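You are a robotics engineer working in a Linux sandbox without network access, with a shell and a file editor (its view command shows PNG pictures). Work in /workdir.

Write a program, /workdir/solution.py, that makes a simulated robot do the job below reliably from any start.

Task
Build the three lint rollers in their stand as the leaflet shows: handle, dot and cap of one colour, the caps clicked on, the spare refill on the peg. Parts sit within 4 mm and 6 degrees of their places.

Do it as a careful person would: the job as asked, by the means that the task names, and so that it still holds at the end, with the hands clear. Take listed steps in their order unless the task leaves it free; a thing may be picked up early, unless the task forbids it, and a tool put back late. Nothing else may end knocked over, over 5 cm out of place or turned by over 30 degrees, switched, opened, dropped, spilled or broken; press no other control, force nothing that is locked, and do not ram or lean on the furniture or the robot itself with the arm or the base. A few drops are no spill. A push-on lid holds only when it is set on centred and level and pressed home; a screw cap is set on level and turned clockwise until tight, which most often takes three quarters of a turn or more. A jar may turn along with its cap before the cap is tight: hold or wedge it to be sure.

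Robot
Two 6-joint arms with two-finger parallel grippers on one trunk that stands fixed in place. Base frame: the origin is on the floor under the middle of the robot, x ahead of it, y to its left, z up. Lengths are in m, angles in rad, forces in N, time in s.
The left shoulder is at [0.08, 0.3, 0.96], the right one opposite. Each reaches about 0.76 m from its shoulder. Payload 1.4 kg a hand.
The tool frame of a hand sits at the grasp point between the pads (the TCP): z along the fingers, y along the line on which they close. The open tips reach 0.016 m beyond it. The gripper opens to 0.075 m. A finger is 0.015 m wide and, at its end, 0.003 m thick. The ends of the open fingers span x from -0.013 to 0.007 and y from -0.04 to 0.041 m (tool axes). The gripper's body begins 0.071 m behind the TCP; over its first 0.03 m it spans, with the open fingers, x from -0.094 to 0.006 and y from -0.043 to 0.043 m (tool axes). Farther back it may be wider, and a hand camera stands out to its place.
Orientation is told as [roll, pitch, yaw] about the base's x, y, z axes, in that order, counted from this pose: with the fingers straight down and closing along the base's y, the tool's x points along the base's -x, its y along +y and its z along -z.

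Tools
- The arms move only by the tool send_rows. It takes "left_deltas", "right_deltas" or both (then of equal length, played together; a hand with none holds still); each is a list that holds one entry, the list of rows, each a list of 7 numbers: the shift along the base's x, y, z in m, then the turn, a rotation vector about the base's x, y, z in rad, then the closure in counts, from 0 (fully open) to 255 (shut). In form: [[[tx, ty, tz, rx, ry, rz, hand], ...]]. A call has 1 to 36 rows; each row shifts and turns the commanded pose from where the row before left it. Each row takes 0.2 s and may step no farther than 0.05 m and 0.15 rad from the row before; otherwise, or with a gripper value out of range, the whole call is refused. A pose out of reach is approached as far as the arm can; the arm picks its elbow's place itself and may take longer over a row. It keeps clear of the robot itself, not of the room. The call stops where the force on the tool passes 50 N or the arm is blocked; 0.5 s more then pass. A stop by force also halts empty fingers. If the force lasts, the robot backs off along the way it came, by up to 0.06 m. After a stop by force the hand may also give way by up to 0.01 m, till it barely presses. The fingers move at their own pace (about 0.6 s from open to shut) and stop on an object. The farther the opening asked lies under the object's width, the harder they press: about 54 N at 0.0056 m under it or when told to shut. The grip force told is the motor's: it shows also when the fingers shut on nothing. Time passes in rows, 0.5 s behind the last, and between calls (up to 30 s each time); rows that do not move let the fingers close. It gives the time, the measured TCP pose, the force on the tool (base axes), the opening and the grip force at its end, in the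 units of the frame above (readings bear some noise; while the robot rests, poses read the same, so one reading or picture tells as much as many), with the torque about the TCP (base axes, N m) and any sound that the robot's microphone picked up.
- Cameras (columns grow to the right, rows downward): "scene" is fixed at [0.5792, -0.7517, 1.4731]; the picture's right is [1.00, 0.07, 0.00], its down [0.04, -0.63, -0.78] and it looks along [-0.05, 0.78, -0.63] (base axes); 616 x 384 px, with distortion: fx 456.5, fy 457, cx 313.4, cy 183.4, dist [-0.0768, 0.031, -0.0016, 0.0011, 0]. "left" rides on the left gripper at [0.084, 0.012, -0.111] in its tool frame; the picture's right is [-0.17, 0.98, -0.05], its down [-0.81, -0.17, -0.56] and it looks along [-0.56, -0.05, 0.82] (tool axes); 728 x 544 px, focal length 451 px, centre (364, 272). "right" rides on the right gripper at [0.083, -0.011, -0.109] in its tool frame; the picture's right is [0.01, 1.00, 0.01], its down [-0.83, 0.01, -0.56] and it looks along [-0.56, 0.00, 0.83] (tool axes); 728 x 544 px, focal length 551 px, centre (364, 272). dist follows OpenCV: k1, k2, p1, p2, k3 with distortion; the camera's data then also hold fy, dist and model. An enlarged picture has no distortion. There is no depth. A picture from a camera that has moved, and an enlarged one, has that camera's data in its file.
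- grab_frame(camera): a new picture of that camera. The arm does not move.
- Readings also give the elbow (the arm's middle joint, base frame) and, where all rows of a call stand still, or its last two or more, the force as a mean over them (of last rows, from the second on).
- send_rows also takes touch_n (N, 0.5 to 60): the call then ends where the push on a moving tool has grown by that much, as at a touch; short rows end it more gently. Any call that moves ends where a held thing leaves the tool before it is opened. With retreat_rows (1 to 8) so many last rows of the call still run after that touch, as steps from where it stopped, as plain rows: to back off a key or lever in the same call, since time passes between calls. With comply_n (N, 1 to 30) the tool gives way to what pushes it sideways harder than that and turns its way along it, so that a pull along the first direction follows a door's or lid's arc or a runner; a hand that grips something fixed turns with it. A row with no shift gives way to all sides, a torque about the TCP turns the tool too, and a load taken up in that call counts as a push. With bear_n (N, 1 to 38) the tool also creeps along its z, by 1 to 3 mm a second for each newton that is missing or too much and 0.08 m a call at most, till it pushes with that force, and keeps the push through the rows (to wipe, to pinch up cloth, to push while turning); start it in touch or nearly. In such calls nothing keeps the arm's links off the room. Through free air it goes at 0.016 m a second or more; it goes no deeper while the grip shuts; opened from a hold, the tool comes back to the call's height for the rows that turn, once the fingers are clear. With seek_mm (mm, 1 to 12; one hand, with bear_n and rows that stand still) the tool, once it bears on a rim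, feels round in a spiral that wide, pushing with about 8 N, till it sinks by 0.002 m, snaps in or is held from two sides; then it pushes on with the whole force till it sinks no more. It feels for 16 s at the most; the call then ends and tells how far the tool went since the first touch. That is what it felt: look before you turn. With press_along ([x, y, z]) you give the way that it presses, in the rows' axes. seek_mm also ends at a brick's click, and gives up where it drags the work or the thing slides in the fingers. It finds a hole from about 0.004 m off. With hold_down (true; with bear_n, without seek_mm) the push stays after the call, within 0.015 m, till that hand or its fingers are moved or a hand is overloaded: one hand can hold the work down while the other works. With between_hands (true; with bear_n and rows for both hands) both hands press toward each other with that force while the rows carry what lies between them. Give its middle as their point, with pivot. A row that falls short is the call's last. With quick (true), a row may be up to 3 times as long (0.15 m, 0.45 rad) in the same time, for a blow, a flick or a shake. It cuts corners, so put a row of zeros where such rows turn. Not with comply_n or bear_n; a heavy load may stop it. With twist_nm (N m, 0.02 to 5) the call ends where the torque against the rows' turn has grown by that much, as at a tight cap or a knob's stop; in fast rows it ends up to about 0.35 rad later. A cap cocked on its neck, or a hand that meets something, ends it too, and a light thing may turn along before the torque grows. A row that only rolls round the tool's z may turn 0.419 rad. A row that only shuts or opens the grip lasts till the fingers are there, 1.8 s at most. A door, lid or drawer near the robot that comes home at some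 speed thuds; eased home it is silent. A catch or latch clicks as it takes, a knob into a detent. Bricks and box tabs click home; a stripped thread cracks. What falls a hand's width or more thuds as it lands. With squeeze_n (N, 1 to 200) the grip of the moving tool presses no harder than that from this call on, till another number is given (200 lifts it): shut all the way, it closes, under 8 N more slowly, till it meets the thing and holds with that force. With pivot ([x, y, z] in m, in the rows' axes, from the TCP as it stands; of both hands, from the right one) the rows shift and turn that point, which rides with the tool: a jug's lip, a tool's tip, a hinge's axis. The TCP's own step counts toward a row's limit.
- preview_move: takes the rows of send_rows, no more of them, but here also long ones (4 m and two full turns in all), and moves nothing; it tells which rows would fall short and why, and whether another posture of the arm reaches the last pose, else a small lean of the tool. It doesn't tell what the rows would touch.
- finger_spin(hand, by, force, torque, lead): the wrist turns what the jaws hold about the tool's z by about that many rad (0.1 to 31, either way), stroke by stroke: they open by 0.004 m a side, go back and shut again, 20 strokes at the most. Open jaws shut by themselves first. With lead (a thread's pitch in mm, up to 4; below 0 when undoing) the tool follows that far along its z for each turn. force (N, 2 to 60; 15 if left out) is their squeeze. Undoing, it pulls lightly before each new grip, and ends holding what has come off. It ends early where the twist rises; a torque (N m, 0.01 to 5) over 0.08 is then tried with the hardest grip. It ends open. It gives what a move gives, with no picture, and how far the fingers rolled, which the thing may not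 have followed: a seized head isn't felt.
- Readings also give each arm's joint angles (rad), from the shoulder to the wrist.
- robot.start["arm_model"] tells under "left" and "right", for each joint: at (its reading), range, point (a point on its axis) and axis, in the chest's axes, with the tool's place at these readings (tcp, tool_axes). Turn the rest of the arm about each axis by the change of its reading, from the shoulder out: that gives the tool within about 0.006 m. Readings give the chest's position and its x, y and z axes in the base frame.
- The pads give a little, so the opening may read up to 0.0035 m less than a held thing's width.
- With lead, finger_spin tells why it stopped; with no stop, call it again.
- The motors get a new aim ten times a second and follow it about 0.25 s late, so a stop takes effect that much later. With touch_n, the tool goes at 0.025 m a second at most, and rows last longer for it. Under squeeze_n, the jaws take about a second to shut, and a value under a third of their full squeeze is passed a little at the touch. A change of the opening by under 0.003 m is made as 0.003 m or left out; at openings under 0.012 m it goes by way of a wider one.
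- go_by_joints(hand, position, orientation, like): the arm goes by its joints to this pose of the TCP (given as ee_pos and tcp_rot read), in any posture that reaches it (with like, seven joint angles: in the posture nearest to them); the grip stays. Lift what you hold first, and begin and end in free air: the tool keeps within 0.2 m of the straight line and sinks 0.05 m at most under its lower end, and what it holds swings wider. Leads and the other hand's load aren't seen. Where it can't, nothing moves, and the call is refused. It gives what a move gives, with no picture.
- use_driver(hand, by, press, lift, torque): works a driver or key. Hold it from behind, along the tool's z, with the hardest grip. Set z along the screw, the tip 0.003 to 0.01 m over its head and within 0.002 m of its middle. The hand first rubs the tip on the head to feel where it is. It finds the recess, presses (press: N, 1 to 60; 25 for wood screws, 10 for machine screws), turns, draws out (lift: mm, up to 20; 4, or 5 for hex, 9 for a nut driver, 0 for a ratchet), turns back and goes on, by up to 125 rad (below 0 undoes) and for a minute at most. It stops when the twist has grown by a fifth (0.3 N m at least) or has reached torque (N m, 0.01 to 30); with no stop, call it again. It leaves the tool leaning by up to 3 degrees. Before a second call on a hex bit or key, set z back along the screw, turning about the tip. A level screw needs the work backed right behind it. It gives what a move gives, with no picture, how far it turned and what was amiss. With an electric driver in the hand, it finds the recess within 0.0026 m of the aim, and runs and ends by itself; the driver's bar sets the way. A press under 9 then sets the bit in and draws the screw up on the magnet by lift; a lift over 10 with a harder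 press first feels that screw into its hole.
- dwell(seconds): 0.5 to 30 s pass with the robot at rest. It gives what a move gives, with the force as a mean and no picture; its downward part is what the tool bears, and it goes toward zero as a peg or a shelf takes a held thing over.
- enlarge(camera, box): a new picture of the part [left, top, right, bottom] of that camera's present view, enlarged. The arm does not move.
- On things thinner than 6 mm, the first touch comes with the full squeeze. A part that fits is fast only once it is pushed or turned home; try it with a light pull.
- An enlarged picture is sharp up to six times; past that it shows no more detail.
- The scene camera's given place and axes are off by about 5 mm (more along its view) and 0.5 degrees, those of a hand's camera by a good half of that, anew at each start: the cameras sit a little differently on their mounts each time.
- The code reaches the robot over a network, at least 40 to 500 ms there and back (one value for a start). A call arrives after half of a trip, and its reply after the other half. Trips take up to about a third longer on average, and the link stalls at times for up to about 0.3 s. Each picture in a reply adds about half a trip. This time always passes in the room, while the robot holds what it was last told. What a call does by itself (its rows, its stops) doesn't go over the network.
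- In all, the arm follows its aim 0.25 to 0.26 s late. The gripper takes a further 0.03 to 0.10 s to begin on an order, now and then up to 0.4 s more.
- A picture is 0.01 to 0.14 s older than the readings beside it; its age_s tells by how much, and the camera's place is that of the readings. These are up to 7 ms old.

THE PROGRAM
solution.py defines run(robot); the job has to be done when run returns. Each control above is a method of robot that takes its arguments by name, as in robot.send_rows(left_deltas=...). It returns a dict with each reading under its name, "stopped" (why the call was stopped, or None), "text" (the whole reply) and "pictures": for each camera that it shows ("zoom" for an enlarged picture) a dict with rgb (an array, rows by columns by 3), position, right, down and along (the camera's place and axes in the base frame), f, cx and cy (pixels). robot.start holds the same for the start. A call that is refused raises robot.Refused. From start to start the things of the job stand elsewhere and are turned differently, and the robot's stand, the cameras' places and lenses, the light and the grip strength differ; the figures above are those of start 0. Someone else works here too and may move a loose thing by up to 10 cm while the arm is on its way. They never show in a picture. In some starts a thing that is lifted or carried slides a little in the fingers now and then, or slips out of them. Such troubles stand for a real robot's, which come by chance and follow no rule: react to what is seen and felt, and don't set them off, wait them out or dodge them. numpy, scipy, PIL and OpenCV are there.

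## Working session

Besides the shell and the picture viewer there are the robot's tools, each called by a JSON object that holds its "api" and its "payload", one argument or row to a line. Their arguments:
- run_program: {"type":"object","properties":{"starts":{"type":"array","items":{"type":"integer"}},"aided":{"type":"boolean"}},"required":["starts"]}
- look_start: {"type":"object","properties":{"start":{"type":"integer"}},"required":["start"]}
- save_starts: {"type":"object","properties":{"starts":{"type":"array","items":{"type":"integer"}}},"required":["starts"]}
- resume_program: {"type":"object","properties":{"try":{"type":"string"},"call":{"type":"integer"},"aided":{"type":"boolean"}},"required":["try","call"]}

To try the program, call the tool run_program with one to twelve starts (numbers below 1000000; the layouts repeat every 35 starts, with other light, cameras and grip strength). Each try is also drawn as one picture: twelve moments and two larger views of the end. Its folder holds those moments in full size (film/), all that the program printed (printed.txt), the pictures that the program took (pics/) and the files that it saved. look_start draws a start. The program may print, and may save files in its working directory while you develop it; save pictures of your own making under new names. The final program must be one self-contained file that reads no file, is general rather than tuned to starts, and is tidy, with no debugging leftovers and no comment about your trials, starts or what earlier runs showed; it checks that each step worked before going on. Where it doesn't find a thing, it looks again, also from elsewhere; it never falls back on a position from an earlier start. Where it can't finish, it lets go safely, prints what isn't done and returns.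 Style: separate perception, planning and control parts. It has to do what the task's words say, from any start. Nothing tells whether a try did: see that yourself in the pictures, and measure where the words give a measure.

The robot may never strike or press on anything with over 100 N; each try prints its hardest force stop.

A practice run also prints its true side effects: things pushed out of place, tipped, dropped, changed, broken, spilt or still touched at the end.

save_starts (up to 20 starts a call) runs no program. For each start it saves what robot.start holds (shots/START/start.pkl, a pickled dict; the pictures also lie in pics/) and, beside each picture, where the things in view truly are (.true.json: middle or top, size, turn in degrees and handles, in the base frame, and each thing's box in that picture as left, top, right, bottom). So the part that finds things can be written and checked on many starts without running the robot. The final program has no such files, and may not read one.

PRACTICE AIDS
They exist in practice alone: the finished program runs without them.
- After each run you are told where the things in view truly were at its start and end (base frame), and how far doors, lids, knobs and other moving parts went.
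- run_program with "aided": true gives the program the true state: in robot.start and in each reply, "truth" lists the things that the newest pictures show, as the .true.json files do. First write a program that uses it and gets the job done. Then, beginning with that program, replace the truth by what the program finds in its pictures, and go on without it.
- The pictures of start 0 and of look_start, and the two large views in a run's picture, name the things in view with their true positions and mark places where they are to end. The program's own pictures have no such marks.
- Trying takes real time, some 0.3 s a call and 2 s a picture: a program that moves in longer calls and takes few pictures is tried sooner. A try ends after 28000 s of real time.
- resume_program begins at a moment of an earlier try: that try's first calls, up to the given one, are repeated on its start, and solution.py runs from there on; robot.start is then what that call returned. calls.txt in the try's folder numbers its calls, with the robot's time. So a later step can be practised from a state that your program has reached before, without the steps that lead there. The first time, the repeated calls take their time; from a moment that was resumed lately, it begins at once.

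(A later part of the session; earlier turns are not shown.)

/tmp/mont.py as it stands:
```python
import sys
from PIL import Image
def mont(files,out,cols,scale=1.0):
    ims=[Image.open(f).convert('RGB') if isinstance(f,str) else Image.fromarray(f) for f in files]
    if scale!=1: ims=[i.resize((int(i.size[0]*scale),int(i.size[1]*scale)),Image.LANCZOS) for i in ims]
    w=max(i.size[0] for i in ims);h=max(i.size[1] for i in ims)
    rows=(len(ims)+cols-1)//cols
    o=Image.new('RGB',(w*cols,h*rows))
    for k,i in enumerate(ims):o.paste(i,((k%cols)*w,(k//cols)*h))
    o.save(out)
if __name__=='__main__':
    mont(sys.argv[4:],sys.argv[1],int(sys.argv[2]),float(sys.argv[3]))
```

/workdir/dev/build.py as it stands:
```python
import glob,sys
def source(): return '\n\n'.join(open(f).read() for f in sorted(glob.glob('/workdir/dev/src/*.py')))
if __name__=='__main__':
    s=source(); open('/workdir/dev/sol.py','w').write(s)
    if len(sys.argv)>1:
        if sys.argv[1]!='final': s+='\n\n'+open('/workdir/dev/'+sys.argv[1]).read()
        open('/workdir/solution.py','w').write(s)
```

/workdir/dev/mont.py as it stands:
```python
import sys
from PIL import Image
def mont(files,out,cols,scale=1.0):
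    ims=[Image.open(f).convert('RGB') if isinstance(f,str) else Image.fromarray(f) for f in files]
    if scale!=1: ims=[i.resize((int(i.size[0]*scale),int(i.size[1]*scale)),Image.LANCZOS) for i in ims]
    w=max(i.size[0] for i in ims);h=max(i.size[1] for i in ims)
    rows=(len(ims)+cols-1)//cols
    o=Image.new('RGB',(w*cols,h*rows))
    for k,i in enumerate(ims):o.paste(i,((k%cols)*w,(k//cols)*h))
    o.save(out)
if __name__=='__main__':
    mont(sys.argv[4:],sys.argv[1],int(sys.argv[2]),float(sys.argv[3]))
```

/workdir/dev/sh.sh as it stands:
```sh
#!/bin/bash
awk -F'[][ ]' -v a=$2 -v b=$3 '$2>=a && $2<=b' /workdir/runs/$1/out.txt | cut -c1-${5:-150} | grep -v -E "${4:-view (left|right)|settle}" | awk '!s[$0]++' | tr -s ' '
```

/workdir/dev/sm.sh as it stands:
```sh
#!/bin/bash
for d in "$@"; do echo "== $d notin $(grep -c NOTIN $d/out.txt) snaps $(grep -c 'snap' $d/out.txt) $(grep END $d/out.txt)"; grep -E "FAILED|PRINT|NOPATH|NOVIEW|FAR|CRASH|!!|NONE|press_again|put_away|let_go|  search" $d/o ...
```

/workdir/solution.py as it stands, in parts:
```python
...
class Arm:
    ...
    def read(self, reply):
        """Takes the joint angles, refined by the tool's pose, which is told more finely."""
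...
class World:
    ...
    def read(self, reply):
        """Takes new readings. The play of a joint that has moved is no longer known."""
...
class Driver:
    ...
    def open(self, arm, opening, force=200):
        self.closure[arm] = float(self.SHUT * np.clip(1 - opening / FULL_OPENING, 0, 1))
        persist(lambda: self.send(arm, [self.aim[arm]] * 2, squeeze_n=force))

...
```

{"api": "run_program", "payload": {
  "starts": [150,143,185,125,127,128,129,130,131,132,133,134],
  "aided": true
}}

```text
start 150: the program ran to its end; ended at 1487 s after 505 calls; force stops 0; side effects: none; picture: runs/028_start150/film.png
truly, at the start (base frame, m): orange roller handle middle [0.566, 0.074, 0.778], turned -94.0 degrees; roller drum middle [0.513, -0.349, 0.801], turned 113.0 degrees; lint refill middle [0.519, -0.272, 0.801], turned 44.0 degrees; teal roller handle middle [0.571, 0.146, 0.778], turned -94.0 degrees; roller drum middle [0.633, -0.282, 0.801], turned 67.0 degrees; lint refill middle [0.466, -0.427, 0.801], turned -129.0 degrees; blue roller handle middle [0.576, 0.217, 0.778], turned -94.0 degrees; roller drum middle [0.719, -0.466, 0.795], turned 78.0 degrees; lint refill middle [0.586, -0.415, 0.801], turned 53.0 degrees; lint refill middle [0.731, -0.326, 0.798], turned 79.0 degrees; orange end cap middle [0.721, -0.191, 0.76], turned -64.0 degrees; teal end cap middle [0.475, -0.105, 0.761], turned 7.0 degrees; blue end cap middle [0.477, 0.029, 0.761], turned 18.0 degrees; folded blue t-shirt middle [0.533, -0.597, 0.777]; folded blue t-shirt middle [0.527, -0.592, 0.757]; roller parts board middle [0.573, -0.103, 0.763], turned -94.0 degrees
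truly, at the end (base frame, m): orange roller handle middle [0.614, -0.006, 0.864], turned -110.0 degrees; lint refill middle [0.604, -0.138, 0.908], turned 90.0 degrees; teal roller handle middle [0.609, -0.072, 0.864], turned -66.0 degrees; lint refill middle [0.601, -0.205, 0.812], turned -42.0 degrees; blue roller handle middle [0.604, -0.139, 0.864], turned -116.0 degrees; lint refill middle [0.614, -0.006, 0.908], turned 114.0 degrees; lint refill middle [0.61, -0.072, 0.908], turned 102.0 degrees; orange end cap middle [0.614, -0.006, 0.964], turned -51.0 degrees; teal end cap middle [0.609, -0.072, 0.964], turned 6.0 degrees; blue end cap middle [0.604, -0.139, 0.964], turned 9.0 degrees; label middle [0.619, 0.38, 0.823], turned -94.0 degrees

start 143: the program ran to its end; ended at 1693 s after 549 calls; force stops 0; side effects: none; picture: runs/028_start143/film.png
truly, at the start (base frame, m): orange roller handle middle [0.565, 0.314, 0.768], turned -90.0 degrees; roller drum middle [0.659, -0.215, 0.791], turned -54.0 degrees; lint refill middle [0.437, -0.261, 0.791], turned -38.0 degrees; teal roller handle middle [0.565, 0.242, 0.768], turned -90.0 degrees; roller drum middle [0.544, -0.245, 0.791], turned -76.0 degrees; lint refill middle [0.615, -0.246, 0.791], turned 53.0 degrees; blue roller handle middle [0.566, 0.387, 0.768], turned -90.0 degrees; roller drum middle [0.574, -0.187, 0.791], turned 155.0 degrees; lint refill middle [0.47, -0.186, 0.791], turned -120.0 degrees; lint refill middle [0.728, -0.225, 0.791], turned 98.0 degrees; orange end cap middle [0.697, -0.023, 0.751], turned 100.0 degrees; teal end cap middle [0.494, 0.19, 0.751], turned 7.0 degrees; blue end cap middle [0.501, 0.061, 0.751], turned 180.0 degrees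; folded blue t-shirt middle [0.623, -0.433, 0.766]; folded blue t-shirt middle [0.616, -0.429, 0.747]; roller parts board middle [0.583, 0.063, 0.753], turned -90.0 degrees
truly, at the end (base frame, m): orange roller handle middle [0.618, 0.164, 0.855], turned -119.0 degrees; lint refill middle [0.616, 0.097, 0.899], turned -8.0 degrees; teal roller handle middle [0.617, 0.097, 0.855], turned -108.0 degrees; lint refill middle [0.615, 0.03, 0.899], turned 76.0 degrees; blue roller handle middle [0.616, 0.029, 0.855], turned -114.0 degrees; lint refill middle [0.618, 0.163, 0.899], turned -82.0 degrees; lint refill middle [0.617, -0.039, 0.803], turned 126.0 degrees; orange end cap middle [0.618, 0.164, 0.956], turned 131.0 degrees; teal end cap middle [0.617, 0.097, 0.956], turned -14.0 degrees; blue end cap middle [0.616, 0.029, 0.956], turned 179.0 degrees; folded blue t-shirt middle [0.623, -0.433, 0.766]; folded blue t-shirt middle [0.616, -0.429, 0.747]

start 185: the program ran to its end; ended at 1355 s after 489 calls; force stops 0; side effects: none; picture: runs/028_start185/film.png
truly, at the start (base frame, m): orange roller handle middle [0.566, 0.075, 0.778], turned -94.0 degrees; roller drum middle [0.513, -0.348, 0.801], turned 113.0 degrees; lint refill middle [0.519, -0.272, 0.801], turned 44.0 degrees; teal roller handle middle [0.571, 0.146, 0.778], turned -94.0 degrees; roller drum middle [0.633, -0.282, 0.801], turned 67.0 degrees; lint refill middle [0.466, -0.427, 0.801], turned -129.0 degrees; blue roller handle middle [0.576, 0.217, 0.778], turned -94.0 degrees; roller drum middle [0.719, -0.466, 0.795], turned 78.0 degrees; lint refill middle [0.586, -0.415, 0.801], turned 53.0 degrees; lint refill middle [0.731, -0.326, 0.798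], turned 79.0 degrees; orange end cap middle [0.721, -0.191, 0.76], turned -64.0 degrees; teal end cap middle [0.475, -0.104, 0.761], turned 7.0 degrees; blue end cap middle [0.477, 0.03, 0.761], turned 18.0 degrees; folded blue t-shirt middle [0.533, -0.597, 0.777]; folded blue t-shirt middle [0.527, -0.592, 0.757]; label middle [0.619, 0.38, 0.823], turned -94.0 degrees
truly, at the end (base frame, m): orange roller handle middle [0.614, -0.005, 0.864], turned -116.0 degrees; lint refill middle [0.604, -0.138, 0.908], turned 85.0 degrees; teal roller handle middle [0.609, -0.072, 0.864], turned -66.0 degrees; lint refill middle [0.601, -0.205, 0.812], turned -38.0 degrees; blue roller handle middle [0.605, -0.138, 0.864], turned -100.0 degrees; lint refill middle [0.614, -0.005, 0.908], turned 113.0 degrees; lint refill middle [0.61, -0.072, 0.908], turned 106.0 degrees; orange end cap middle [0.614, -0.005, 0.964], turned -55.0 degrees; teal end cap middle [0.609, -0.072, 0.964], turned 7.0 degrees; blue end cap middle [0.605, -0.138, 0.964], turned 11.0 degrees; label middle [0.619, 0.38, 0.823], turned -94.0 degrees

start 125: the program ran to its end; ended at 1381 s after 467 calls; force stops 0; side effects: none; picture: runs/028_start125/film.png
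truly, at the start (base frame, m): orange roller handle middle [0.519, 0.264, 0.773], turned -93.0 degrees; roller drum middle [0.402, -0.316, 0.797], turned 122.0 degrees; lint refill middle [0.43, -0.229, 0.797], turned 17.0 degrees; teal roller handle middle [0.515, 0.19, 0.773], turned -93.0 degrees; roller drum middle [0.542, -0.248, 0.797], turned 91.0 degrees; lint refill middle [0.6, -0.178, 0.797], turned -125.0 degrees; blue roller handle middle [0.522, 0.338, 0.773], turned -93.0 degrees; roller drum middle [0.638, -0.228, 0.797], turned -73.0 degrees; lint refill middle [0.569, -0.327, 0.797], turned -142.0 degrees; lint refill middle [0.698, -0.371, 0.791], turned -7.0 degrees; orange end cap middle [0.457, 0.01, 0.756], turned -64.0 degrees; teal end cap middle [0.42, 0.097, 0.756], turned 171.0 degrees; blue end cap middle [0.428, -0.145, 0.756], turned 0.0 degrees; folded blue t-shirt middle [0.52, -0.482, 0.771]; folded blue t-shirt middle [0.515, -0.476, 0.751]; roller parts board middle [0.526, 0.006, 0.758], turned -93.0 degrees
truly, at the end (base frame, m): orange roller handle middle [0.566, 0.108, 0.863], turned -71.0 degrees; lint refill middle [0.566, 0.108, 0.908], turned 55.0 degrees; teal roller handle middle [0.563, 0.039, 0.863], turned -85.0 degrees; lint refill middle [0.562, 0.038, 0.908], turned -101.0 degrees; blue roller handle middle [0.559, -0.03, 0.863], turned -91.0 degrees; lint refill middle [0.558, -0.03, 0.908], turned -106.0 degrees; lint refill middle [0.557, -0.098, 0.809], turned 29.0 degrees; orange end cap middle [0.566, 0.108, 0.966], turned -49.0 degrees; teal end cap middle [0.563, 0.039, 0.966], turned 118.0 degrees; blue end cap middle [0.559, -0.03, 0.966], turned 14.0 degrees; label middle [0.561, 0.49, 0.817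], turned -93.0 degrees; folded blue t-shirt middle [0.52, -0.482, 0.771]; folded blue t-shirt middle [0.515, -0.476, 0.751]; label feeder middle [0.616, 0.487, 0.779], turned -93.0 degrees

start 127: the program ran to its end; ended at 1339 s after 479 calls; force stops 0; side effects: none; picture: runs/028_start127/film.png
truly, at the start (base frame, m): orange roller handle middle [0.426, 0.222, 0.769], turned -87.0 degrees; roller drum middle [0.513, -0.326, 0.793], turned -54.0 degrees; lint refill middle [0.37, -0.32, 0.793], turned 56.0 degrees; teal roller handle middle [0.43, 0.147, 0.769], turned -87.0 degrees; roller drum middle [0.611, -0.271, 0.793], turned -149.0 degrees; lint refill middle [0.467, -0.368, 0.793], turned 139.0 degrees; blue roller handle middle [0.421, 0.297, 0.769], turned -87.0 degrees; roller drum middle [0.483, -0.271, 0.793], turned 113.0 degrees; lint refill middle [0.362, -0.385, 0.793], turned 104.0 degrees; lint refill middle [0.587, -0.384, 0.793], turned 109.0 degrees; orange end cap middle [0.403, -0.015, 0.751], turned -4.0 degrees; teal end cap middle [0.337, -0.108, 0.751], turned 73.0 degrees; blue end cap middle [0.353, 0.041, 0.751], turned -90.0 degrees; roller parts board middle [0.461, -0.036, 0.753], turned -87.0 degrees; folded blue t-shirt middle [0.507, -0.522, 0.766]; folded blue t-shirt middle [0.501, -0.517, 0.747]
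truly, at the end (base frame, m): orange roller handle middle [0.49, 0.071, 0.859], turned -82.0 degrees; lint refill middle [0.492, 0.001, 0.905], turned 85.0 degrees; teal roller handle middle [0.494, 0.001, 0.859], turned -93.0 degrees; lint refill middle [0.498, -0.069, 0.905], turned -146.0 degrees; blue roller handle middle [0.498, -0.068, 0.859], turned -124.0 degrees; lint refill middle [0.501, -0.138, 0.805], turned -114.0 degrees; lint refill middle [0.49, 0.071, 0.905], turned -180.0 degrees; orange end cap middle [0.49, 0.071, 0.964], turned 19.0 degrees; teal end cap middle [0.494, 0.001, 0.964], turned 88.0 degrees; blue end cap middle [0.498, -0.068, 0.964], turned -103.0 degrees; label middle [0.444, 0.449, 0.813], turned -87.0 degrees; label feeder middle [0.499, 0.452, 0.775], turned -87.0 degrees; folded blue t-shirt middle [0.507, -0.522, 0.766]; folded blue t-shirt middle [0.501, -0.517, 0.747]

start 128: the program ran to its end; ended at 1358 s after 474 calls; force stops 0; side effects: none; picture: runs/028_start128/film.png
truly, at the start (base frame, m): orange roller handle middle [0.465, 0.283, 0.759], turned -96.0 degrees; roller drum middle [0.539, -0.287, 0.782], turned 33.0 degrees; lint refill middle [0.306, -0.306, 0.782], turned -9.0 degrees; teal roller handle middle [0.45, 0.146, 0.759], turned -96.0 degrees; roller drum middle [0.644, -0.226, 0.748], turned 92.0 degrees; lint refill middle [0.375, -0.262, 0.782], turned 27.0 degrees; blue roller handle middle [0.457, 0.214, 0.759], turned -96.0 degrees; roller drum middle [0.498, -0.35, 0.782], turned 54.0 degrees; lint refill middle [0.461, -0.269, 0.782], turned 8.0 degrees; lint refill middle [0.583, -0.402, 0.776], turned -79.0 degrees; orange end cap middle [0.352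, -0.151, 0.743], turned -119.0 degrees; teal end cap middle [0.406, 0.057, 0.743], turned -158.0 degrees; blue end cap middle [0.384, -0.027, 0.743], turned -48.0 degrees; folded blue t-shirt middle [0.375, -0.513, 0.759]; folded blue t-shirt middle [0.372, -0.505, 0.74]; label middle [0.513, 0.455, 0.806], turned -96.0 degrees
truly, at the end (base frame, m): orange roller handle middle [0.493, 0.067, 0.843], turned -83.0 degrees; lint refill middle [0.48, -0.062, 0.885], turned 15.0 degrees; teal roller handle middle [0.487, 0.002, 0.843], turned -89.0 degrees; lint refill middle [0.487, 0.001, 0.885], turned 56.0 degrees; blue roller handle middle [0.48, -0.062, 0.843], turned -115.0 degrees; lint refill middle [0.474, -0.126, 0.793], turned 53.0 degrees; lint refill middle [0.492, 0.067, 0.885], turned -26.0 degrees; orange end cap middle [0.493, 0.067, 0.94], turned -90.0 degrees; teal end cap middle [0.487, 0.002, 0.94], turned -151.0 degrees; blue end cap middle [0.48, -0.062, 0.94], turned -48.0 degrees; label middle [0.513, 0.455, 0.806], turned -96.0 degrees; folded blue t-shirt middle [0.375, -0.513, 0.759]; folded blue t-shirt middle [0.372, -0.505, 0.74]; label feeder middle [0.568, 0.449, 0.768], turned -96.0 degrees

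start 129: the program ran to its end; ended at 1312 s after 461 calls; force stops 0; side effects: none; picture: runs/028_start129/film.png
truly, at the start (base frame, m): orange roller handle middle [0.531, 0.173, 0.772], turned -94.0 degrees; roller drum middle [0.414, -0.258, 0.796], turned -154.0 degrees; lint refill middle [0.39, -0.379, 0.796], turned -132.0 degrees; teal roller handle middle [0.526, 0.099, 0.772], turned -94.0 degrees; roller drum middle [0.588, -0.324, 0.796], turned 112.0 degrees; lint refill middle [0.462, -0.428, 0.796], turned 175.0 degrees; blue roller handle middle [0.535, 0.247, 0.772], turned -94.0 degrees; roller drum middle [0.638, -0.363, 0.796], turned -134.0 degrees; lint refill middle [0.538, -0.394, 0.796], turned 76.0 degrees; lint refill middle [0.504, -0.296, 0.796], turned 83.0 degrees; orange end cap middle [0.447, 0.044, 0.754], turned 160.0 degrees; teal end cap middle [0.655, -0.283, 0.754], turned 145.0 degrees; blue end cap middle [0.466, -0.037, 0.754], turned -2.0 degrees; folded blue t-shirt middle [0.472, -0.583, 0.77]; folded blue t-shirt middle [0.465, -0.577, 0.75]; roller parts board middle [0.535, -0.084, 0.756], turned -94.0 degrees
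truly, at the end (base frame, m): orange roller handle middle [0.576, 0.017, 0.861], turned -59.0 degrees; lint refill middle [0.563, -0.189, 0.808], turned -149.0 degrees; teal roller handle middle [0.572, -0.052, 0.861], turned -109.0 degrees; lint refill middle [0.567, -0.12, 0.906], turned 151.0 degrees; blue roller handle middle [0.567, -0.121, 0.861], turned -123.0 degrees; lint refill middle [0.575, 0.018, 0.906], turned 167.0 degrees; lint refill middle [0.571, -0.051, 0.906], turned 152.0 degrees; orange end cap middle [0.576, 0.017, 0.965], turned 153.0 degrees; teal end cap middle [0.572, -0.052, 0.965], turned 175.0 degrees; blue end cap middle [0.567, -0.121, 0.965], turned -2.0 degrees; label middle [0.576, 0.399, 0.816], turned -94.0 degrees; folded blue t-shirt middle [0.472, -0.583, 0.77]; label feeder middle [0.631, 0.395, 0.778], turned -94.0 degrees

start 130: the program ran to its end; ended at 1459 s after 509 calls; force stops 0; side effects: none; picture: runs/028_start130/film.png
truly, at the start (base frame, m): orange roller handle middle [0.414, 0.199, 0.766], turned -87.0 degrees; roller drum middle [0.498, -0.357, 0.789], turned 14.0 degrees; lint refill middle [0.328, -0.378, 0.789], turned -124.0 degrees; teal roller handle middle [0.409, 0.269, 0.766], turned -87.0 degrees; roller drum middle [0.581, -0.262, 0.789], turned 1.0 degrees; lint refill middle [0.408, -0.368, 0.789], turned 15.0 degrees; blue roller handle middle [0.418, 0.129, 0.766], turned -87.0 degrees; roller drum middle [0.364, -0.249, 0.789], turned -61.0 degrees; lint refill middle [0.443, -0.257, 0.789], turned 79.0 degrees; lint refill middle [0.639, -0.39, 0.783], turned 175.0 degrees; orange end cap middle [0.345, -0.066, 0.75], turned -82.0 degrees; teal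 end cap middle [0.384, -0.139, 0.75], turned -108.0 degrees; blue end cap middle [0.388, 0.023, 0.75], turned 173.0 degrees; folded blue t-shirt middle [0.448, -0.537, 0.766]; folded blue t-shirt middle [0.441, -0.534, 0.746]; label middle [0.429, 0.444, 0.812], turned -87.0 degrees
truly, at the end (base frame, m): orange roller handle middle [0.474, 0.058, 0.85], turned -82.0 degrees; lint refill middle [0.487, -0.136, 0.8], turned 48.0 degrees; teal roller handle middle [0.478, -0.007, 0.85], turned -95.0 degrees; lint refill middle [0.481, -0.073, 0.893], turned 120.0 degrees; blue roller handle middle [0.482, -0.072, 0.85], turned -101.0 degrees; lint refill middle [0.479, -0.008, 0.893], turned 102.0 degrees; lint refill middle [0.474, 0.059, 0.893], turned -136.0 degrees; orange end cap middle [0.474, 0.059, 0.948], turned -67.0 degrees; teal end cap middle [0.478, -0.007, 0.948], turned -93.0 degrees; blue end cap middle [0.482, -0.072, 0.948], turned 165.0 degrees; label middle [0.429, 0.444, 0.812], turned -87.0 degrees; label feeder middle [0.484, 0.447, 0.774], turned -87.0 degrees; folded blue t-shirt middle [0.448, -0.537, 0.766]; folded blue t-shirt middle [0.441, -0.534, 0.746]; roller stand middle [0.475, -0.04, 0.768], turned -87.0 degrees; roller parts board middle [0.448, -0.041, 0.752], turned -87.0 degrees

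start 131: the program ran to its end; ended at 1316 s after 480 calls; force stops 0; side effects: none; picture: runs/028_start131/film.png
truly, at the start (base frame, m): orange roller handle middle [0.494, 0.109, 0.768], turned -96.0 degrees; roller drum middle [0.331, -0.4, 0.792], turned 117.0 degrees; lint refill middle [0.416, -0.421, 0.792], turned 172.0 degrees; teal roller handle middle [0.486, 0.035, 0.768], turned -96.0 degrees; roller drum middle [0.461, -0.392, 0.792], turned 26.0 degrees; lint refill middle [0.594, -0.469, 0.792], turned 160.0 degrees; blue roller handle middle [0.503, 0.182, 0.768], turned -96.0 degrees; roller drum middle [0.508, -0.409, 0.792], turned 13.0 degrees; lint refill middle [0.605, -0.408, 0.792], turned -19.0 degrees; lint refill middle [0.48, -0.465, 0.792], turned 12.0 degrees; orange end cap middle [0.42, -0.052, 0.75], turned 61.0 degrees; teal end cap middle [0.603, -0.166, 0.75], turned 118.0 degrees; blue end cap middle [0.443, -0.118, 0.75], turned -83.0 degrees; folded blue t-shirt middle [0.439, -0.659, 0.766]; folded blue t-shirt middle [0.434, -0.652, 0.746]; label middle [0.551, 0.332, 0.812], turned -96.0 degrees
truly, at the end (base frame, m): orange roller handle middle [0.532, -0.049, 0.857], turned -86.0 degrees; lint refill middle [0.51, -0.255, 0.804], turned -69.0 degrees; teal roller handle middle [0.524, -0.118, 0.857], turned -82.0 degrees; lint refill middle [0.517, -0.186, 0.902], turned -155.0 degrees; blue roller handle middle [0.517, -0.187, 0.857], turned -119.0 degrees; lint refill middle [0.523, -0.119, 0.902], turned 47.0 degrees; lint refill middle [0.532, -0.05, 0.902], turned 79.0 degrees; orange end cap middle [0.532, -0.049, 0.961], turned 83.0 degrees; teal end cap middle [0.524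, -0.119, 0.961], turned 132.0 degrees; blue end cap middle [0.517, -0.187, 0.961], turned -84.0 degrees; label middle [0.551, 0.332, 0.812], turned -96.0 degrees; roller stand middle [0.516, -0.152, 0.77], turned -96.0 degrees; label feeder middle [0.606, 0.326, 0.774], turned -96.0 degrees; roller parts board middle [0.486, -0.149, 0.752], turned -96.0 degrees

start 132: the program ran to its end; ended at 1419 s after 457 calls; force stops 0; side effects: none; picture: runs/028_start132/film.png
truly, at the start (base frame, m): orange roller handle middle [0.432, 0.111, 0.769], turned -93.0 degrees; roller drum middle [0.346, -0.334, 0.792], turned 101.0 degrees; lint refill middle [0.562, -0.298, 0.792], turned 54.0 degrees; teal roller handle middle [0.436, 0.184, 0.769], turned -93.0 degrees; roller drum middle [0.466, -0.28, 0.792], turned -121.0 degrees; lint refill middle [0.406, -0.37, 0.792], turned -63.0 degrees; blue roller handle middle [0.44, 0.256, 0.769], turned -93.0 degrees; roller drum middle [0.526, -0.405, 0.792], turned -174.0 degrees; lint refill middle [0.374, -0.259, 0.792], turned -99.0 degrees; lint refill middle [0.466, -0.384, 0.792], turned 117.0 degrees; orange end cap middle [0.325, -0.133, 0.751], turned -35.0 degrees; teal end cap middle [0.378, -0.047, 0.751], turned 39.0 degrees; blue end cap middle [0.332, 0.054, 0.751], turned 168.0 degrees; folded blue t-shirt middle [0.456, -0.571, 0.767]; folded blue t-shirt middle [0.449, -0.567, 0.747]; label middle [0.479, 0.416, 0.813], turned -93.0 degrees
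truly, at the end (base frame, m): orange roller handle middle [0.481, 0.031, 0.856], turned -75.0 degrees; lint refill middle [0.478, -0.037, 0.9], turned 91.0 degrees; teal roller handle middle [0.478, -0.036, 0.856], turned -91.0 degrees; lint refill middle [0.471, -0.171, 0.804], turned -33.0 degrees; blue roller handle middle [0.474, -0.104, 0.856], turned -107.0 degrees; lint refill middle [0.481, 0.032, 0.9], turned -76.0 degrees; lint refill middle [0.474, -0.104, 0.9], turned 140.0 degrees; orange end cap middle [0.481, 0.031, 0.957], turned -12.0 degrees; teal end cap middle [0.478, -0.036, 0.957], turned 47.0 degrees; blue end cap middle [0.474, -0.104, 0.957], turned 153.0 degrees; label middle [0.479, 0.416, 0.813], turned -93.0 degrees; label feeder middle [0.534, 0.413, 0.775], turned -93.0 degrees; roller stand middle [0.471, -0.07, 0.771], turned -93.0 degrees; folded blue t-shirt middle [0.456, -0.571, 0.767]; roller parts board middle [0.443, -0.068, 0.753], turned -93.0 degrees; folded blue t-shirt middle [0.449, -0.567, 0.747]

start 133: the program ran to its end; ended at 1287 s after 469 calls; force stops 0; side effects: none; picture: runs/028_start133/film.png
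truly, at the start (base frame, m): orange roller handle middle [0.51, 0.288, 0.764], turned -97.0 degrees; roller drum middle [0.418, -0.29, 0.787], turned -11.0 degrees; lint refill middle [0.541, -0.273, 0.787], turned 147.0 degrees; teal roller handle middle [0.492, 0.148, 0.764], turned -97.0 degrees; roller drum middle [0.311, -0.414, 0.75], turned 175.0 degrees; lint refill middle [0.419, -0.352, 0.787], turned 31.0 degrees; blue roller handle middle [0.501, 0.218, 0.764], turned -97.0 degrees; roller drum middle [0.654, -0.383, 0.75], turned 88.0 degrees; lint refill middle [0.598, -0.325, 0.787], turned 85.0 degrees; lint refill middle [0.556, -0.206, 0.787], turned 179.0 degrees; orange end cap middle [0.393, -0.017, 0.747], turned 64.0 degrees; teal end cap middle [0.338, -0.177, 0.747], turned 163.0 degrees; blue end cap middle [0.414, 0.072, 0.747], turned -75.0 degrees; label middle [0.561, 0.452, 0.809], turned -97.0 degrees; folded blue t-shirt middle [0.498, -0.52, 0.763]; folded blue t-shirt middle [0.492, -0.515, 0.743]
truly, at the end (base frame, m): orange roller handle middle [0.536, 0.067, 0.849], turned -71.0 degrees; lint refill middle [0.519, -0.065, 0.892], turned 169.0 degrees; teal roller handle middle [0.528, 0.001, 0.849], turned -87.0 degrees; lint refill middle [0.512, -0.129, 0.798], turned 40.0 degrees; blue roller handle middle [0.519, -0.064, 0.849], turned -94.0 degrees; lint refill middle [0.535, 0.067, 0.892], turned 123.0 degrees; lint refill middle [0.527, 0.001, 0.892], turned -117.0 degrees; orange end cap middle [0.536, 0.067, 0.948], turned 79.0 degrees; teal end cap middle [0.528, 0.001, 0.948], turned -161.0 degrees; blue end cap middle [0.519, -0.064, 0.948], turned -90.0 degrees; label middle [0.561, 0.452, 0.809], turned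 -97.0 degrees; folded blue t-shirt middle [0.498, -0.52, 0.763]; folded blue t-shirt middle [0.492, -0.515, 0.743]; label feeder middle [0.615, 0.446, 0.771], turned -97.0 degrees

start 134: the program ran to its end; ended at 1443 s after 504 calls; force stops 0; side effects: none; picture: runs/028_start134/film.png
truly, at the start (base frame, m): orange roller handle middle [0.421, 0.083, 0.778], turned -96.0 degrees; roller drum middle [0.448, -0.412, 0.801], turned 32.0 degrees; lint refill middle [0.281, -0.417, 0.801], turned -34.0 degrees; teal roller handle middle [0.428, 0.152, 0.778], turned -96.0 degrees; roller drum middle [0.281, -0.333, 0.801], turned 140.0 degrees; lint refill middle [0.348, -0.411, 0.801], turned 69.0 degrees; blue roller handle middle [0.435, 0.229, 0.776], turned -90.0 degrees; roller drum middle [0.382, -0.279, 0.801], turned -56.0 degrees; lint refill middle [0.328, -0.354, 0.801], turned 108.0 degrees; lint refill middle [0.517, -0.371, 0.801], turned -11.0 degrees; orange end cap middle [0.303, -0.228, 0.762], turned 81.0 degrees; teal end cap middle [0.312, -0.081, 0.762], turned -21.0 degrees; blue end cap middle [0.339, 0.025, 0.762], turned -138.0 degrees; roller stand middle [0.451, -0.094, 0.78], turned -96.0 degrees; roller parts board middle [0.423, -0.091, 0.763], turned -96.0 degrees; label middle [0.483, 0.39, 0.824], turned -96.0 degrees
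truly, at the end (base frame, m): orange roller handle middle [0.466, 0.003, 0.863], turned -83.0 degrees; lint refill middle [0.446, -0.193, 0.812], turned -63.0 degrees; teal roller handle middle [0.459, -0.062, 0.863], turned -106.0 degrees; lint refill middle [0.454, -0.127, 0.905], turned -172.0 degrees; blue roller handle middle [0.453, -0.127, 0.863], turned -116.0 degrees; lint refill middle [0.459, -0.061, 0.905], turned -166.0 degrees; lint refill middle [0.466, 0.004, 0.905], turned 55.0 degrees; orange end cap middle [0.466, 0.003, 0.961], turned 109.0 degrees; teal end cap middle [0.459, -0.062, 0.961], turned -74.0 degrees; blue end cap middle [0.453, -0.127, 0.961], turned -153.0 degrees; label middle [0.483, 0.39, 0.824], turned -96.0 degrees; label feeder middle [0.538, 0.385, 0.786], turned -96.0 degrees; roller stand middle [0.452, -0.094, 0.78], turned -96.0 degrees; roller parts board middle [0.423, -0.091, 0.763], turned -96.0 degrees; folded blue t-shirt middle [0.393, -0.602, 0.778]; folded blue t-shirt middle [0.386, -0.597, 0.758]
```

```bash
cd /workdir; python3 dev/build.py final; dev/sm.sh runs/028_* | cut -c1-170; awk 'length>120' solution.py | wc -l; grep -nE "open\(|import |/workdir|hook|truth|pickle" solution.py | grep -v "driver.open\|self.open\|def open"; python3 -m pyflakes solution.py 2>&1 | head; sed -n 1,32p solution.py
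```

```text
== runs/028_start125 notin 0 snaps 3 [467 1381s] END real 2071 cpu 99 done 13 MB 268
== runs/028_start127 notin 0 snaps 3 [479 1339s] END real 2085 cpu 136 done 13 MB 251
[262 737s]   NOPATH left [ 1.116  0.898  1.181 -0.242  1.545  0.008]
[399 1129s] PRINT the right cap: no longer in place: cap
[399 1129s]   search 
== runs/028_start128 notin 0 snaps 3 [474 1358s] END real 2214 cpu 164 done 13 MB 288
== runs/028_start129 notin 0 snaps 3 [461 1312s] END real 1989 cpu 99 done 13 MB 253
[31 104s]   search 
[418 1181s] PRINT the right arm stopped (row 5 (row 5: the arm would meet the other arm; short by 0.007 m and 0.017 rad))
== runs/028_start130 notin 0 snaps 3 [509 1459s] END real 2250 cpu 145 done 13 MB 286
[169 506s] PRINT the left drum: no longer in place: refill
[169 506s]   search 
== runs/028_start131 notin 0 snaps 3 [480 1316s] END real 2023 cpu 107 done 13 MB 249
== runs/028_start132 notin 0 snaps 3 [457 1419s] END real 2099 cpu 113 done 13 MB 254
== runs/028_start133 notin 0 snaps 3 [469 1287s] END real 1970 cpu 123 done 13 MB 296
== runs/028_start134 notin 0 snaps 3 [504 1443s] END real 2169 cpu 139 done 13 MB 245
[246 731s] !! stopped in row 18 (left hand): the held thing left the tool; the commanded pose is now the measured one thud
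[247 731s] PRINT the left arm stopped (stopped in row 18 (left hand): the held thing left the tool; the commanded pose is now the 
[248 734s] PRINT the right drum: the drum slipped out of the fingers
[248 734s]   search 
== runs/028_start143 notin 0 snaps 3 [549 1693s] END real 2622 cpu 448 done 13 MB 277
== runs/028_start150 notin 0 snaps 3 [505 1487s] END real 2374 cpu 205 done 13 MB 233
[146 483s]   press_again 
[369 1118s] PRINT the left cap: the cap has shifted
== runs/028_start185 notin 0 snaps 3 [489 1355s] END real 2292 cpu 204 done 13 MB 275
[348 995s] PRINT the left cap: the cap has shifted
[379 1076s] !! stopped in row 10 (right hand): the arm was blocked; the commanded pose is now the measured one snap
[380 1077s] PRINT the right arm stopped (stopped in row 10 (right hand): the arm was blocked; the commanded pose is now the measur
0
11:import itertools
12:from dataclasses import dataclass, field, replace
14:import cv2
15:import numpy as np
16:from scipy.spatial.transform import Rotation
python3.13: No module named pyflakes
"""Builds three lint rollers in their stand and puts the spare refill on the peg.

Geometry    poses, the arms' kinematics and the shapes of the kit and the hand.
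Perception  fits the shapes' outlines to the pictures. One Kalman filter holds the places of all parts
            together with the errors of the arms and cameras.
Planning    chooses grips, places to regrip, viewpoints and paths that keep clear of everything.
Control     drives the soft joints to true poses and presses with a given force.
Skills      look about, and take, pass on, set down and fit a part.
Job         takes the leaflet's steps in their order and checks each of them.
"""
import itertools
from dataclasses import dataclass, field, replace

import cv2
import numpy as np
from scipy.spatial.transform import Rotation

# ======================================================================================================
# Geometry
# ======================================================================================================

MM = 0.001
DEG = np.pi / 180
X, Y, Z = np.eye(3)
FINGERS_DOWN = np.diag([-1.0, 1.0, -1.0])
SIDES = ("left", "right")
JOINTS = [0, 1, 3, 4, 5, 6]  # the readings list seven joints, of which the third is fixed
FULL_OPENING = 0.075


def length(v):
    return np.linalg.norm(v, axis=-1)
```

```bash
cd /workdir; dev/sh.sh 028_start130 150 180 "travel|view|settle|offset" 330 | head -30; grep -m1 found runs/028_start130/out.txt | cut -c1-300; dev/sh.sh 028_start150 140 156 "travel|view|settle" 130 | head -24; python3 - <<'E'
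import ast,re,collections
s=open('solution.py').read(); t=ast.parse(s); c=collections.Counter(re.findall(r'\w+',s))
print([n.name for n in ast.walk(t) if isinstance(n,(ast.FunctionDef,ast.ClassDef)) and c[n.name]<2],[n.id for n in ast.walk(t) if isinstance(n,ast.Name) and c[n.id]<2])
E
```

```text
[150 457s] pic right s0 h7 h8 h9 r1 d4 c10 c11 c12
[150 457s] DONE the right handle
[150 457s] FILL the left drum
[150 457s] plan d4 right cost 0.3 take 0.1 put 0.1 pitch 36 h 32 rel 0.002 GOAL
[154 467s] pic scene s0 h7 r1 r2 d6 c12
[154 467s] pic right MISS r13:0.53
[154 467s] grasp 
[155 471s] slide [-0.5 0.7 1.1] F [0.2, 0.5, -0.5]
[156 471s] pic right d4 MISS r13:0.55
[157 475s] slide [ 2. -0.7 -0.2] F [0.7, -0.2, -0.6]
[158 475s] pic right d4 MISS r13:0.42
[160 480s] close 0.0331 38.4
[161 485s] slide [-0.9 -0.3 -4.3] F [-1.5, -1.1, -2.2]
[162 485s] pic right d4 MISS r13:0.57
[162 485s] is_there r13
[164 492s] pic left MISS r13:0.49
[167 502s] pic left h8 h9 MISS r13:0.60
[169 506s] pic left MISS r13:0.50
[169 506s] PRINT the left drum: no longer in place: refill
[169 506s] search 
[172 519s] pic left h7 h8 h9
[174 523s] pic left s0 h7 h8 h9 r2
[176 528s] pic left s0 h7 h8 h9 r2
[178 534s] pic scene s0 h7 h8 h9
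[178 534s] found s0[ 0.461 -0.04 0.746] r1[ 0.428 -0.258 0.792] r2[ 0.624 -0.39 0.788] r3[ 0.392 -0.368 0.793] d5[ 0.482 -0.358 0.794] d6[ 0.349 -0.249 0.793] c10[0.374 0.023 0.753] c11[ 0.331 -0.067 0.753] c12[ 0.369 -0.14 0.753] missing ['refill'] scale 0.967
[65 198s] found s0[ 0.464 -0.041  0.746] r1[ 0.428 -0.258  0.792] r2[ 0.624 -0.391  0.789] r3[ 0.392 -0.368  0.793] d4[ 0.566 -0.263  0.794] d5[ 0.482 -0.358  0.794] d6[ 0.348 -0.249  0.793] h7[0.403 0.129 0.77 ] h8[0.399 0.199 0.77 ] h9[0.395 0.269 0.769] c10[0.373 0.023 0.753] c11[ 0.331 -0.067  0
[140 462s] pic right s0 h10 d6 c11 c12 MISS h8:0.23
[144 477s] pic right s0 h9 h10 c11 c12 MISS h8:0.25
[146 483s] pic right s0 h8 h9 r4 d6 c12 MOVED h8:18.4mm,9.3d
[146 483s] offset [ 5.6 0.3 16.5] sunk 12.1
[146 483s] press_again 
[149 503s] grasp 
[150 507s] slide [-0. 1.6 -1.1] F [-0.4, 0.4, 0.2]
[151 507s] pic left h8 h9 r4 d6 MOVED h8:9.5mm,2.8d
[154 518s] slide [ 0.2 -1.6 5.4] F [-1.5, -0.4, 1.6]
[155 518s] pic left h8 h9 r4 d6
['__post_init__', '__len__'] ['Exception', 'object', 'dict', 'complex', 'reversed']
```

```bash
cd /workdir; grep found runs/028_start130/out.txt | sed 's/ h7.*c12/ .. /' | rev | cut -c1-130 | rev; dev/sh.sh 028_start150 118 140 "travel|view" 130 | head -40; dev/sh.sh 028_start150 156 170 "travel|view|settle" 130 | head -16; cd runs; python3 ../dev/mont.py ../dev/m.png 3 0.55 028_start130/ov/0164.jpg 028_start130/ov/0167.jpg 028_start130/ov/0154.jpg $(ls 028_start150/ov/01{28,29,3?}.jpg 2>/dev/null | tail -1) 028_start150/ov/0140.jpg 028_start150/ov/0146.jpg
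```

```text
[118 394s] settle [-0.9 0.1 -2. ]
[119 395s] close 0.0066 52.6
[120 399s] slide [-0.6 0.9 -2.2] F [-2.9, 1.2, -1.0]
[121 399s] pic left h8 h10
[121 399s] plan h8 left cost 2.3 take None put 2.3 pitch -24 h 37 rel 0.01 GOAL
[125 418s] pic left h8
[125 418s] line_up 
[127 425s] pic right s0 h8 h9 h10 r1 d6 c11 c13 err [-0.2 0.5]
[128 430s] slide [ 1. -0. 3.2] F [-0.9, 1.5, 0.3]
[129 430s] pic right s0 h8 h9 h10 r1 d6 c11 c13 err [-0.7 0.7]
[131 434s] pic right s0 h8 h9 h10 r1 d6 c11 c12 c13 err [-0.9 0.6]
[133 441s] settle [ 0.9 -0. 0.4]
[134 445s] slide [-0.9 0. -1.9] F [3.7, -4.8, -3.5]
[134 445s] offset [-1.5 -0.1 21.7] sunk 6.9
[134 445s] enter ok 0.0 0.0
[135 448s] slide [ 0.7 -1.4 17.7] F [0.2, 0.1, 1.3]
[136 449s] offset [ 3.7 -2.1 23.5] sunk 5.1
[137 454s] slide [ 0.3 -0.5 -1.5] F [1.8, -1.8, -1.0]
[138 454s] pic right s0 h10 r1 d6 c11 c12 c13 MISS h8:0.30
[138 454s] is_there h8
[140 462s] pic right s0 h10 d6 c11 c12 MISS h8:0.23
[157 523s] close 0.0066 52.7
[157 523s] offset [ 1.2 0.2 21.3] sunk 7.3
[158 526s] press 6 [ 1.8 -0.7 16.7] F [-4.0, 2.1, 8.5]
[158 526s] offset [ 6.7 -2.5 17.8] sunk 10.8
[159 529s] press 12 [ 1.2 -1.5 12.1] F [-3.4, 1.8, 15.1]
[159 529s] offset [ 4.6 -2.7 12.7] sunk 15.9
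[160 532s] press 0 [ 3. -1.2 19.5] F [-0.2, 1.2, 3.3]
[162 538s] slide [ 0.7 -1.6 -5.9] F [0.7, -1.7, -1.2]
[162 538s] offset [ 6.7 -3.5 16.5] sunk 12.1
[162 538s] is_there h8
[164 544s] pic right s0 h8 h9 h10 r4 d6 c12
[164 544s] offset [ 0.1 -0.1 -0.1] sunk 28.7
[164 544s] DONE the middle handle
[164 544s] FILL the right handle
[164 544s] plan h10 left cost 2.6 take 1.1 put 1.0 pitch -24 h 38 rel 0.01 GOAL
[169 556s] pic scene h10 c11bash: rev: command not found
bash: rev: command not found
```

View /workdir/dev/m.png

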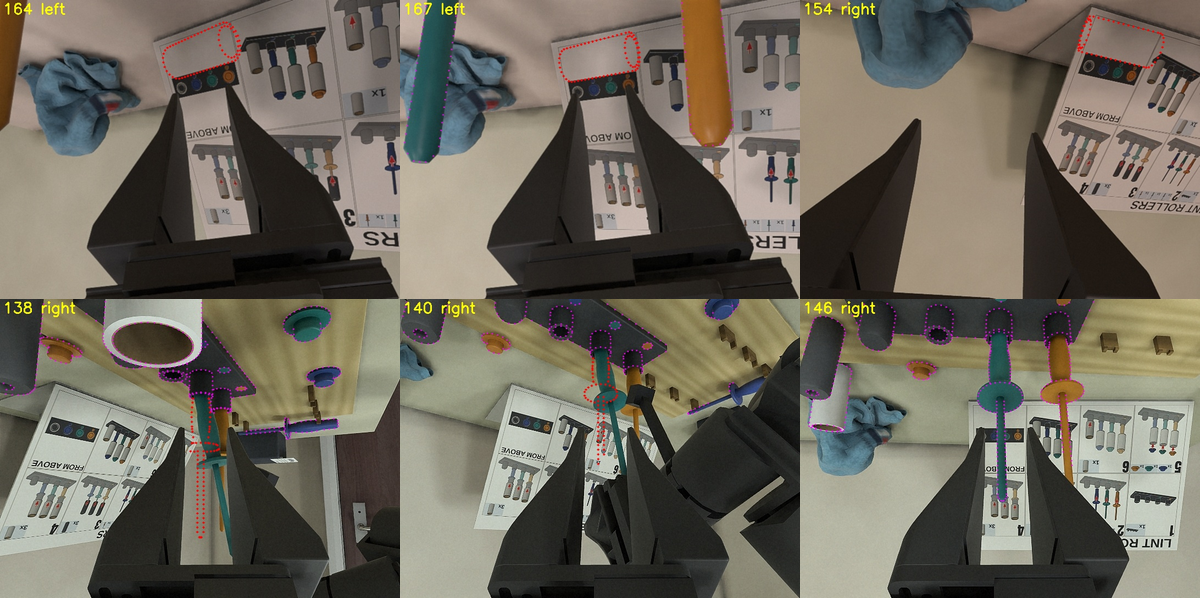

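```bash
cd /workdir; sed -n '/^def sight_stand/,$p' dev/src/c_vision.py | sed -n '16,115p'; grep found runs/028_start130/out.txt | sed 's/found.*c12[^]]*\]/ .. /'
```

```text
        world.assume(across @ matrix, across @ (found - expected), 0.003)
    picture.locate(world)
    return True


def resting_ways(world, kind, fallen):
    """The axes and the height of the middle with which a part rests as it was set out, or when it has fallen."""
    shape = SHAPES[kind]
    if kind == "handle":
        yaws, tilt, height = (range(0, 360, 6), 82, 22.8 * MM) if fallen else (range(-15, 16, 5), 90, 24.5 * MM)
    elif not fallen:
        yaws, tilt, height = [0], 0, shape.top
    else:
        yaws, tilt, height = ([0], 180, shape.top) if kind == "cap" else (range(0, 180, 10), 90, shape.radius)
    ways = [world.board[:3, :3] @ rotation(yaw * DEG * Z) @ rotation(tilt * DEG * Y) for yaw in yaws]
    return ways, height * world.scale


def candidates(world, pictures, kind, fallen):
    """Places on the table where the part's outline best meets edges in all the pictures."""
    shape, (ways, height) = SHAPES[kind], resting_ways(world, kind, fallen)
    step = 0.004 if len(ways) == 1 else 0.006
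    cells = np.mgrid[-0.042:0.042:step, -0.042:0.042:step, 0:1].reshape(3, -1).T
    scored = []
    for tile in np.mgrid[-0.22:0.3:0.084, -0.52:0.5:0.084, 0:1].reshape(3, -1).T:
        centres = transform(world.board, tile + cells)
        centres[:, 2] = world.support_height(centres) + height
        views, votes = [], 0
        for picture in pictures:
            pixels, _, shown = picture.project(centres)
            if shown.any():
                shown &= ~picture.robot_hides(centres)
                views.append((picture, shown))
                votes += shown * (may_be(kind, sample(picture.rgb, pixels[None])[0]) - 0.3)
        chosen = np.flatnonzero(votes > 0)
        for axes in ways if len(chosen) else ():
            total, weight = np.zeros(len(chosen)), 1.5
            for picture, shown in views:
                if shown[chosen].any():
                    outline = Outline(picture, shape, pose(centres[chosen].mean(axis=0), axes), world.scale, spacing=8)
                    pixels, _, inside = picture.project(centres[chosen, None] + outline.levers)
                    total += shown[chosen] * (inside * picture.edge_match(pixels, outline.normals, 2)).mean(axis=1)
                    weight += shown[chosen] * inside.mean(axis=1)
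            scored += [(score, centre, axes) for score, centre in zip(total / weight, centres[chosen]) if score > 0.1]
    places = []
    for _, centre, axes in sorted(scored, key=lambda entry: -entry[0])[:3000]:
        if len(places) < 16 and all(length(place[:3, 3] - centre) > 0.018 for place in places):
            places.append(pose(centre, axes))
    return places


def confirm(world, pictures, kind, place):
    """Fits a candidate to all the pictures. Gives its place and tints, or None if they do not show such a part."""
    shape, camera_doubt = SHAPES[kind], np.diag(np.r_[spread(1.2, 0.3), 0.005, 0] ** 2)
    screens = {picture: screens_for(world, picture, place, shape) for picture in pictures}
    shares = {picture: Outline(picture, shape, place, world.scale, screens[picture]).share for picture in pictures}
    covariance, votes, tints = np.diag(np.r_[spread((5, 5, 3), 6), 0, 0] ** 2), 0, []
    for picture in sorted(pictures, key=shares.get, reverse=True)[:7]:
        sighting = fit(picture, shape, place, world.scale, covariance + camera_doubt, screens[picture])
        if sighting and sighting.quality > 0.7 and may_be(kind, sighting.colour):
            move, covariance = sighting.blurred(camera_doubt).posterior(covariance)
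            place, votes = nudged(place, move[:6]), votes + sighting.share
            tints.append(tint_of(sighting.colour))
        elif sighting:
            votes -= sighting.share * (0.7 if sighting.quality < 0.55 else 0.2)
        if votes < -1.5:
            break
    return (place, tints) if votes > 1.2 else None


def is_taken(world, kind, place):
    """Whether a known body is in the way of a part at this place."""
    axis = transform(place, np.outer(np.linspace(-0.7, 0.7, 9) * SHAPES[kind].top, Z))
    for body in world.present():
        points = local(world.place(body), axis)[:, None] / world.scale
        x, y, bottom, top, radius = body.shape.hull.T
        near = np.hypot(points[..., 0] - x, points[..., 1] - y) < radius + SHAPES[kind].hull[:, 4].min() / 2
        if (near & (points[..., 2] > bottom) & (points[..., 2] < top)).any():
            return True
    return False


KIT = {"refill": 4, "drum": 3, "handle": 3, "cap": 3}


def missing_kinds(world):
    return [kind for kind, count in KIT.items() if len(world.present(kind)) < count]


def find_parts(world, pictures):
    """Adds the missing parts that the pictures show."""
    for fallen in (False, True):
        pending = [(kind, place) for kind in missing_kinds(world)
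                   for place in candidates(world, pictures, kind, fallen)]
        for kind, place in 2 * pending:  # a part may pass only when it is known what hides some of it
            if kind in missing_kinds(world) and not is_taken(world, kind, place):
                found = confirm(world, pictures, kind, place)
                if found and not is_taken(world, kind, found[0]):
                    world.add(kind, found[0], spread(1.5, 1)).tints = found[1]

[65 198s]  ..  r13[ 0.734 -0.023  0.767] missing [] scale 0.967
[178 534s]  ..  missing ['refill'] scale 0.967
[205 607s]  ..  r14[ 0.313 -0.379  0.791] missing [] scale 0.967
```

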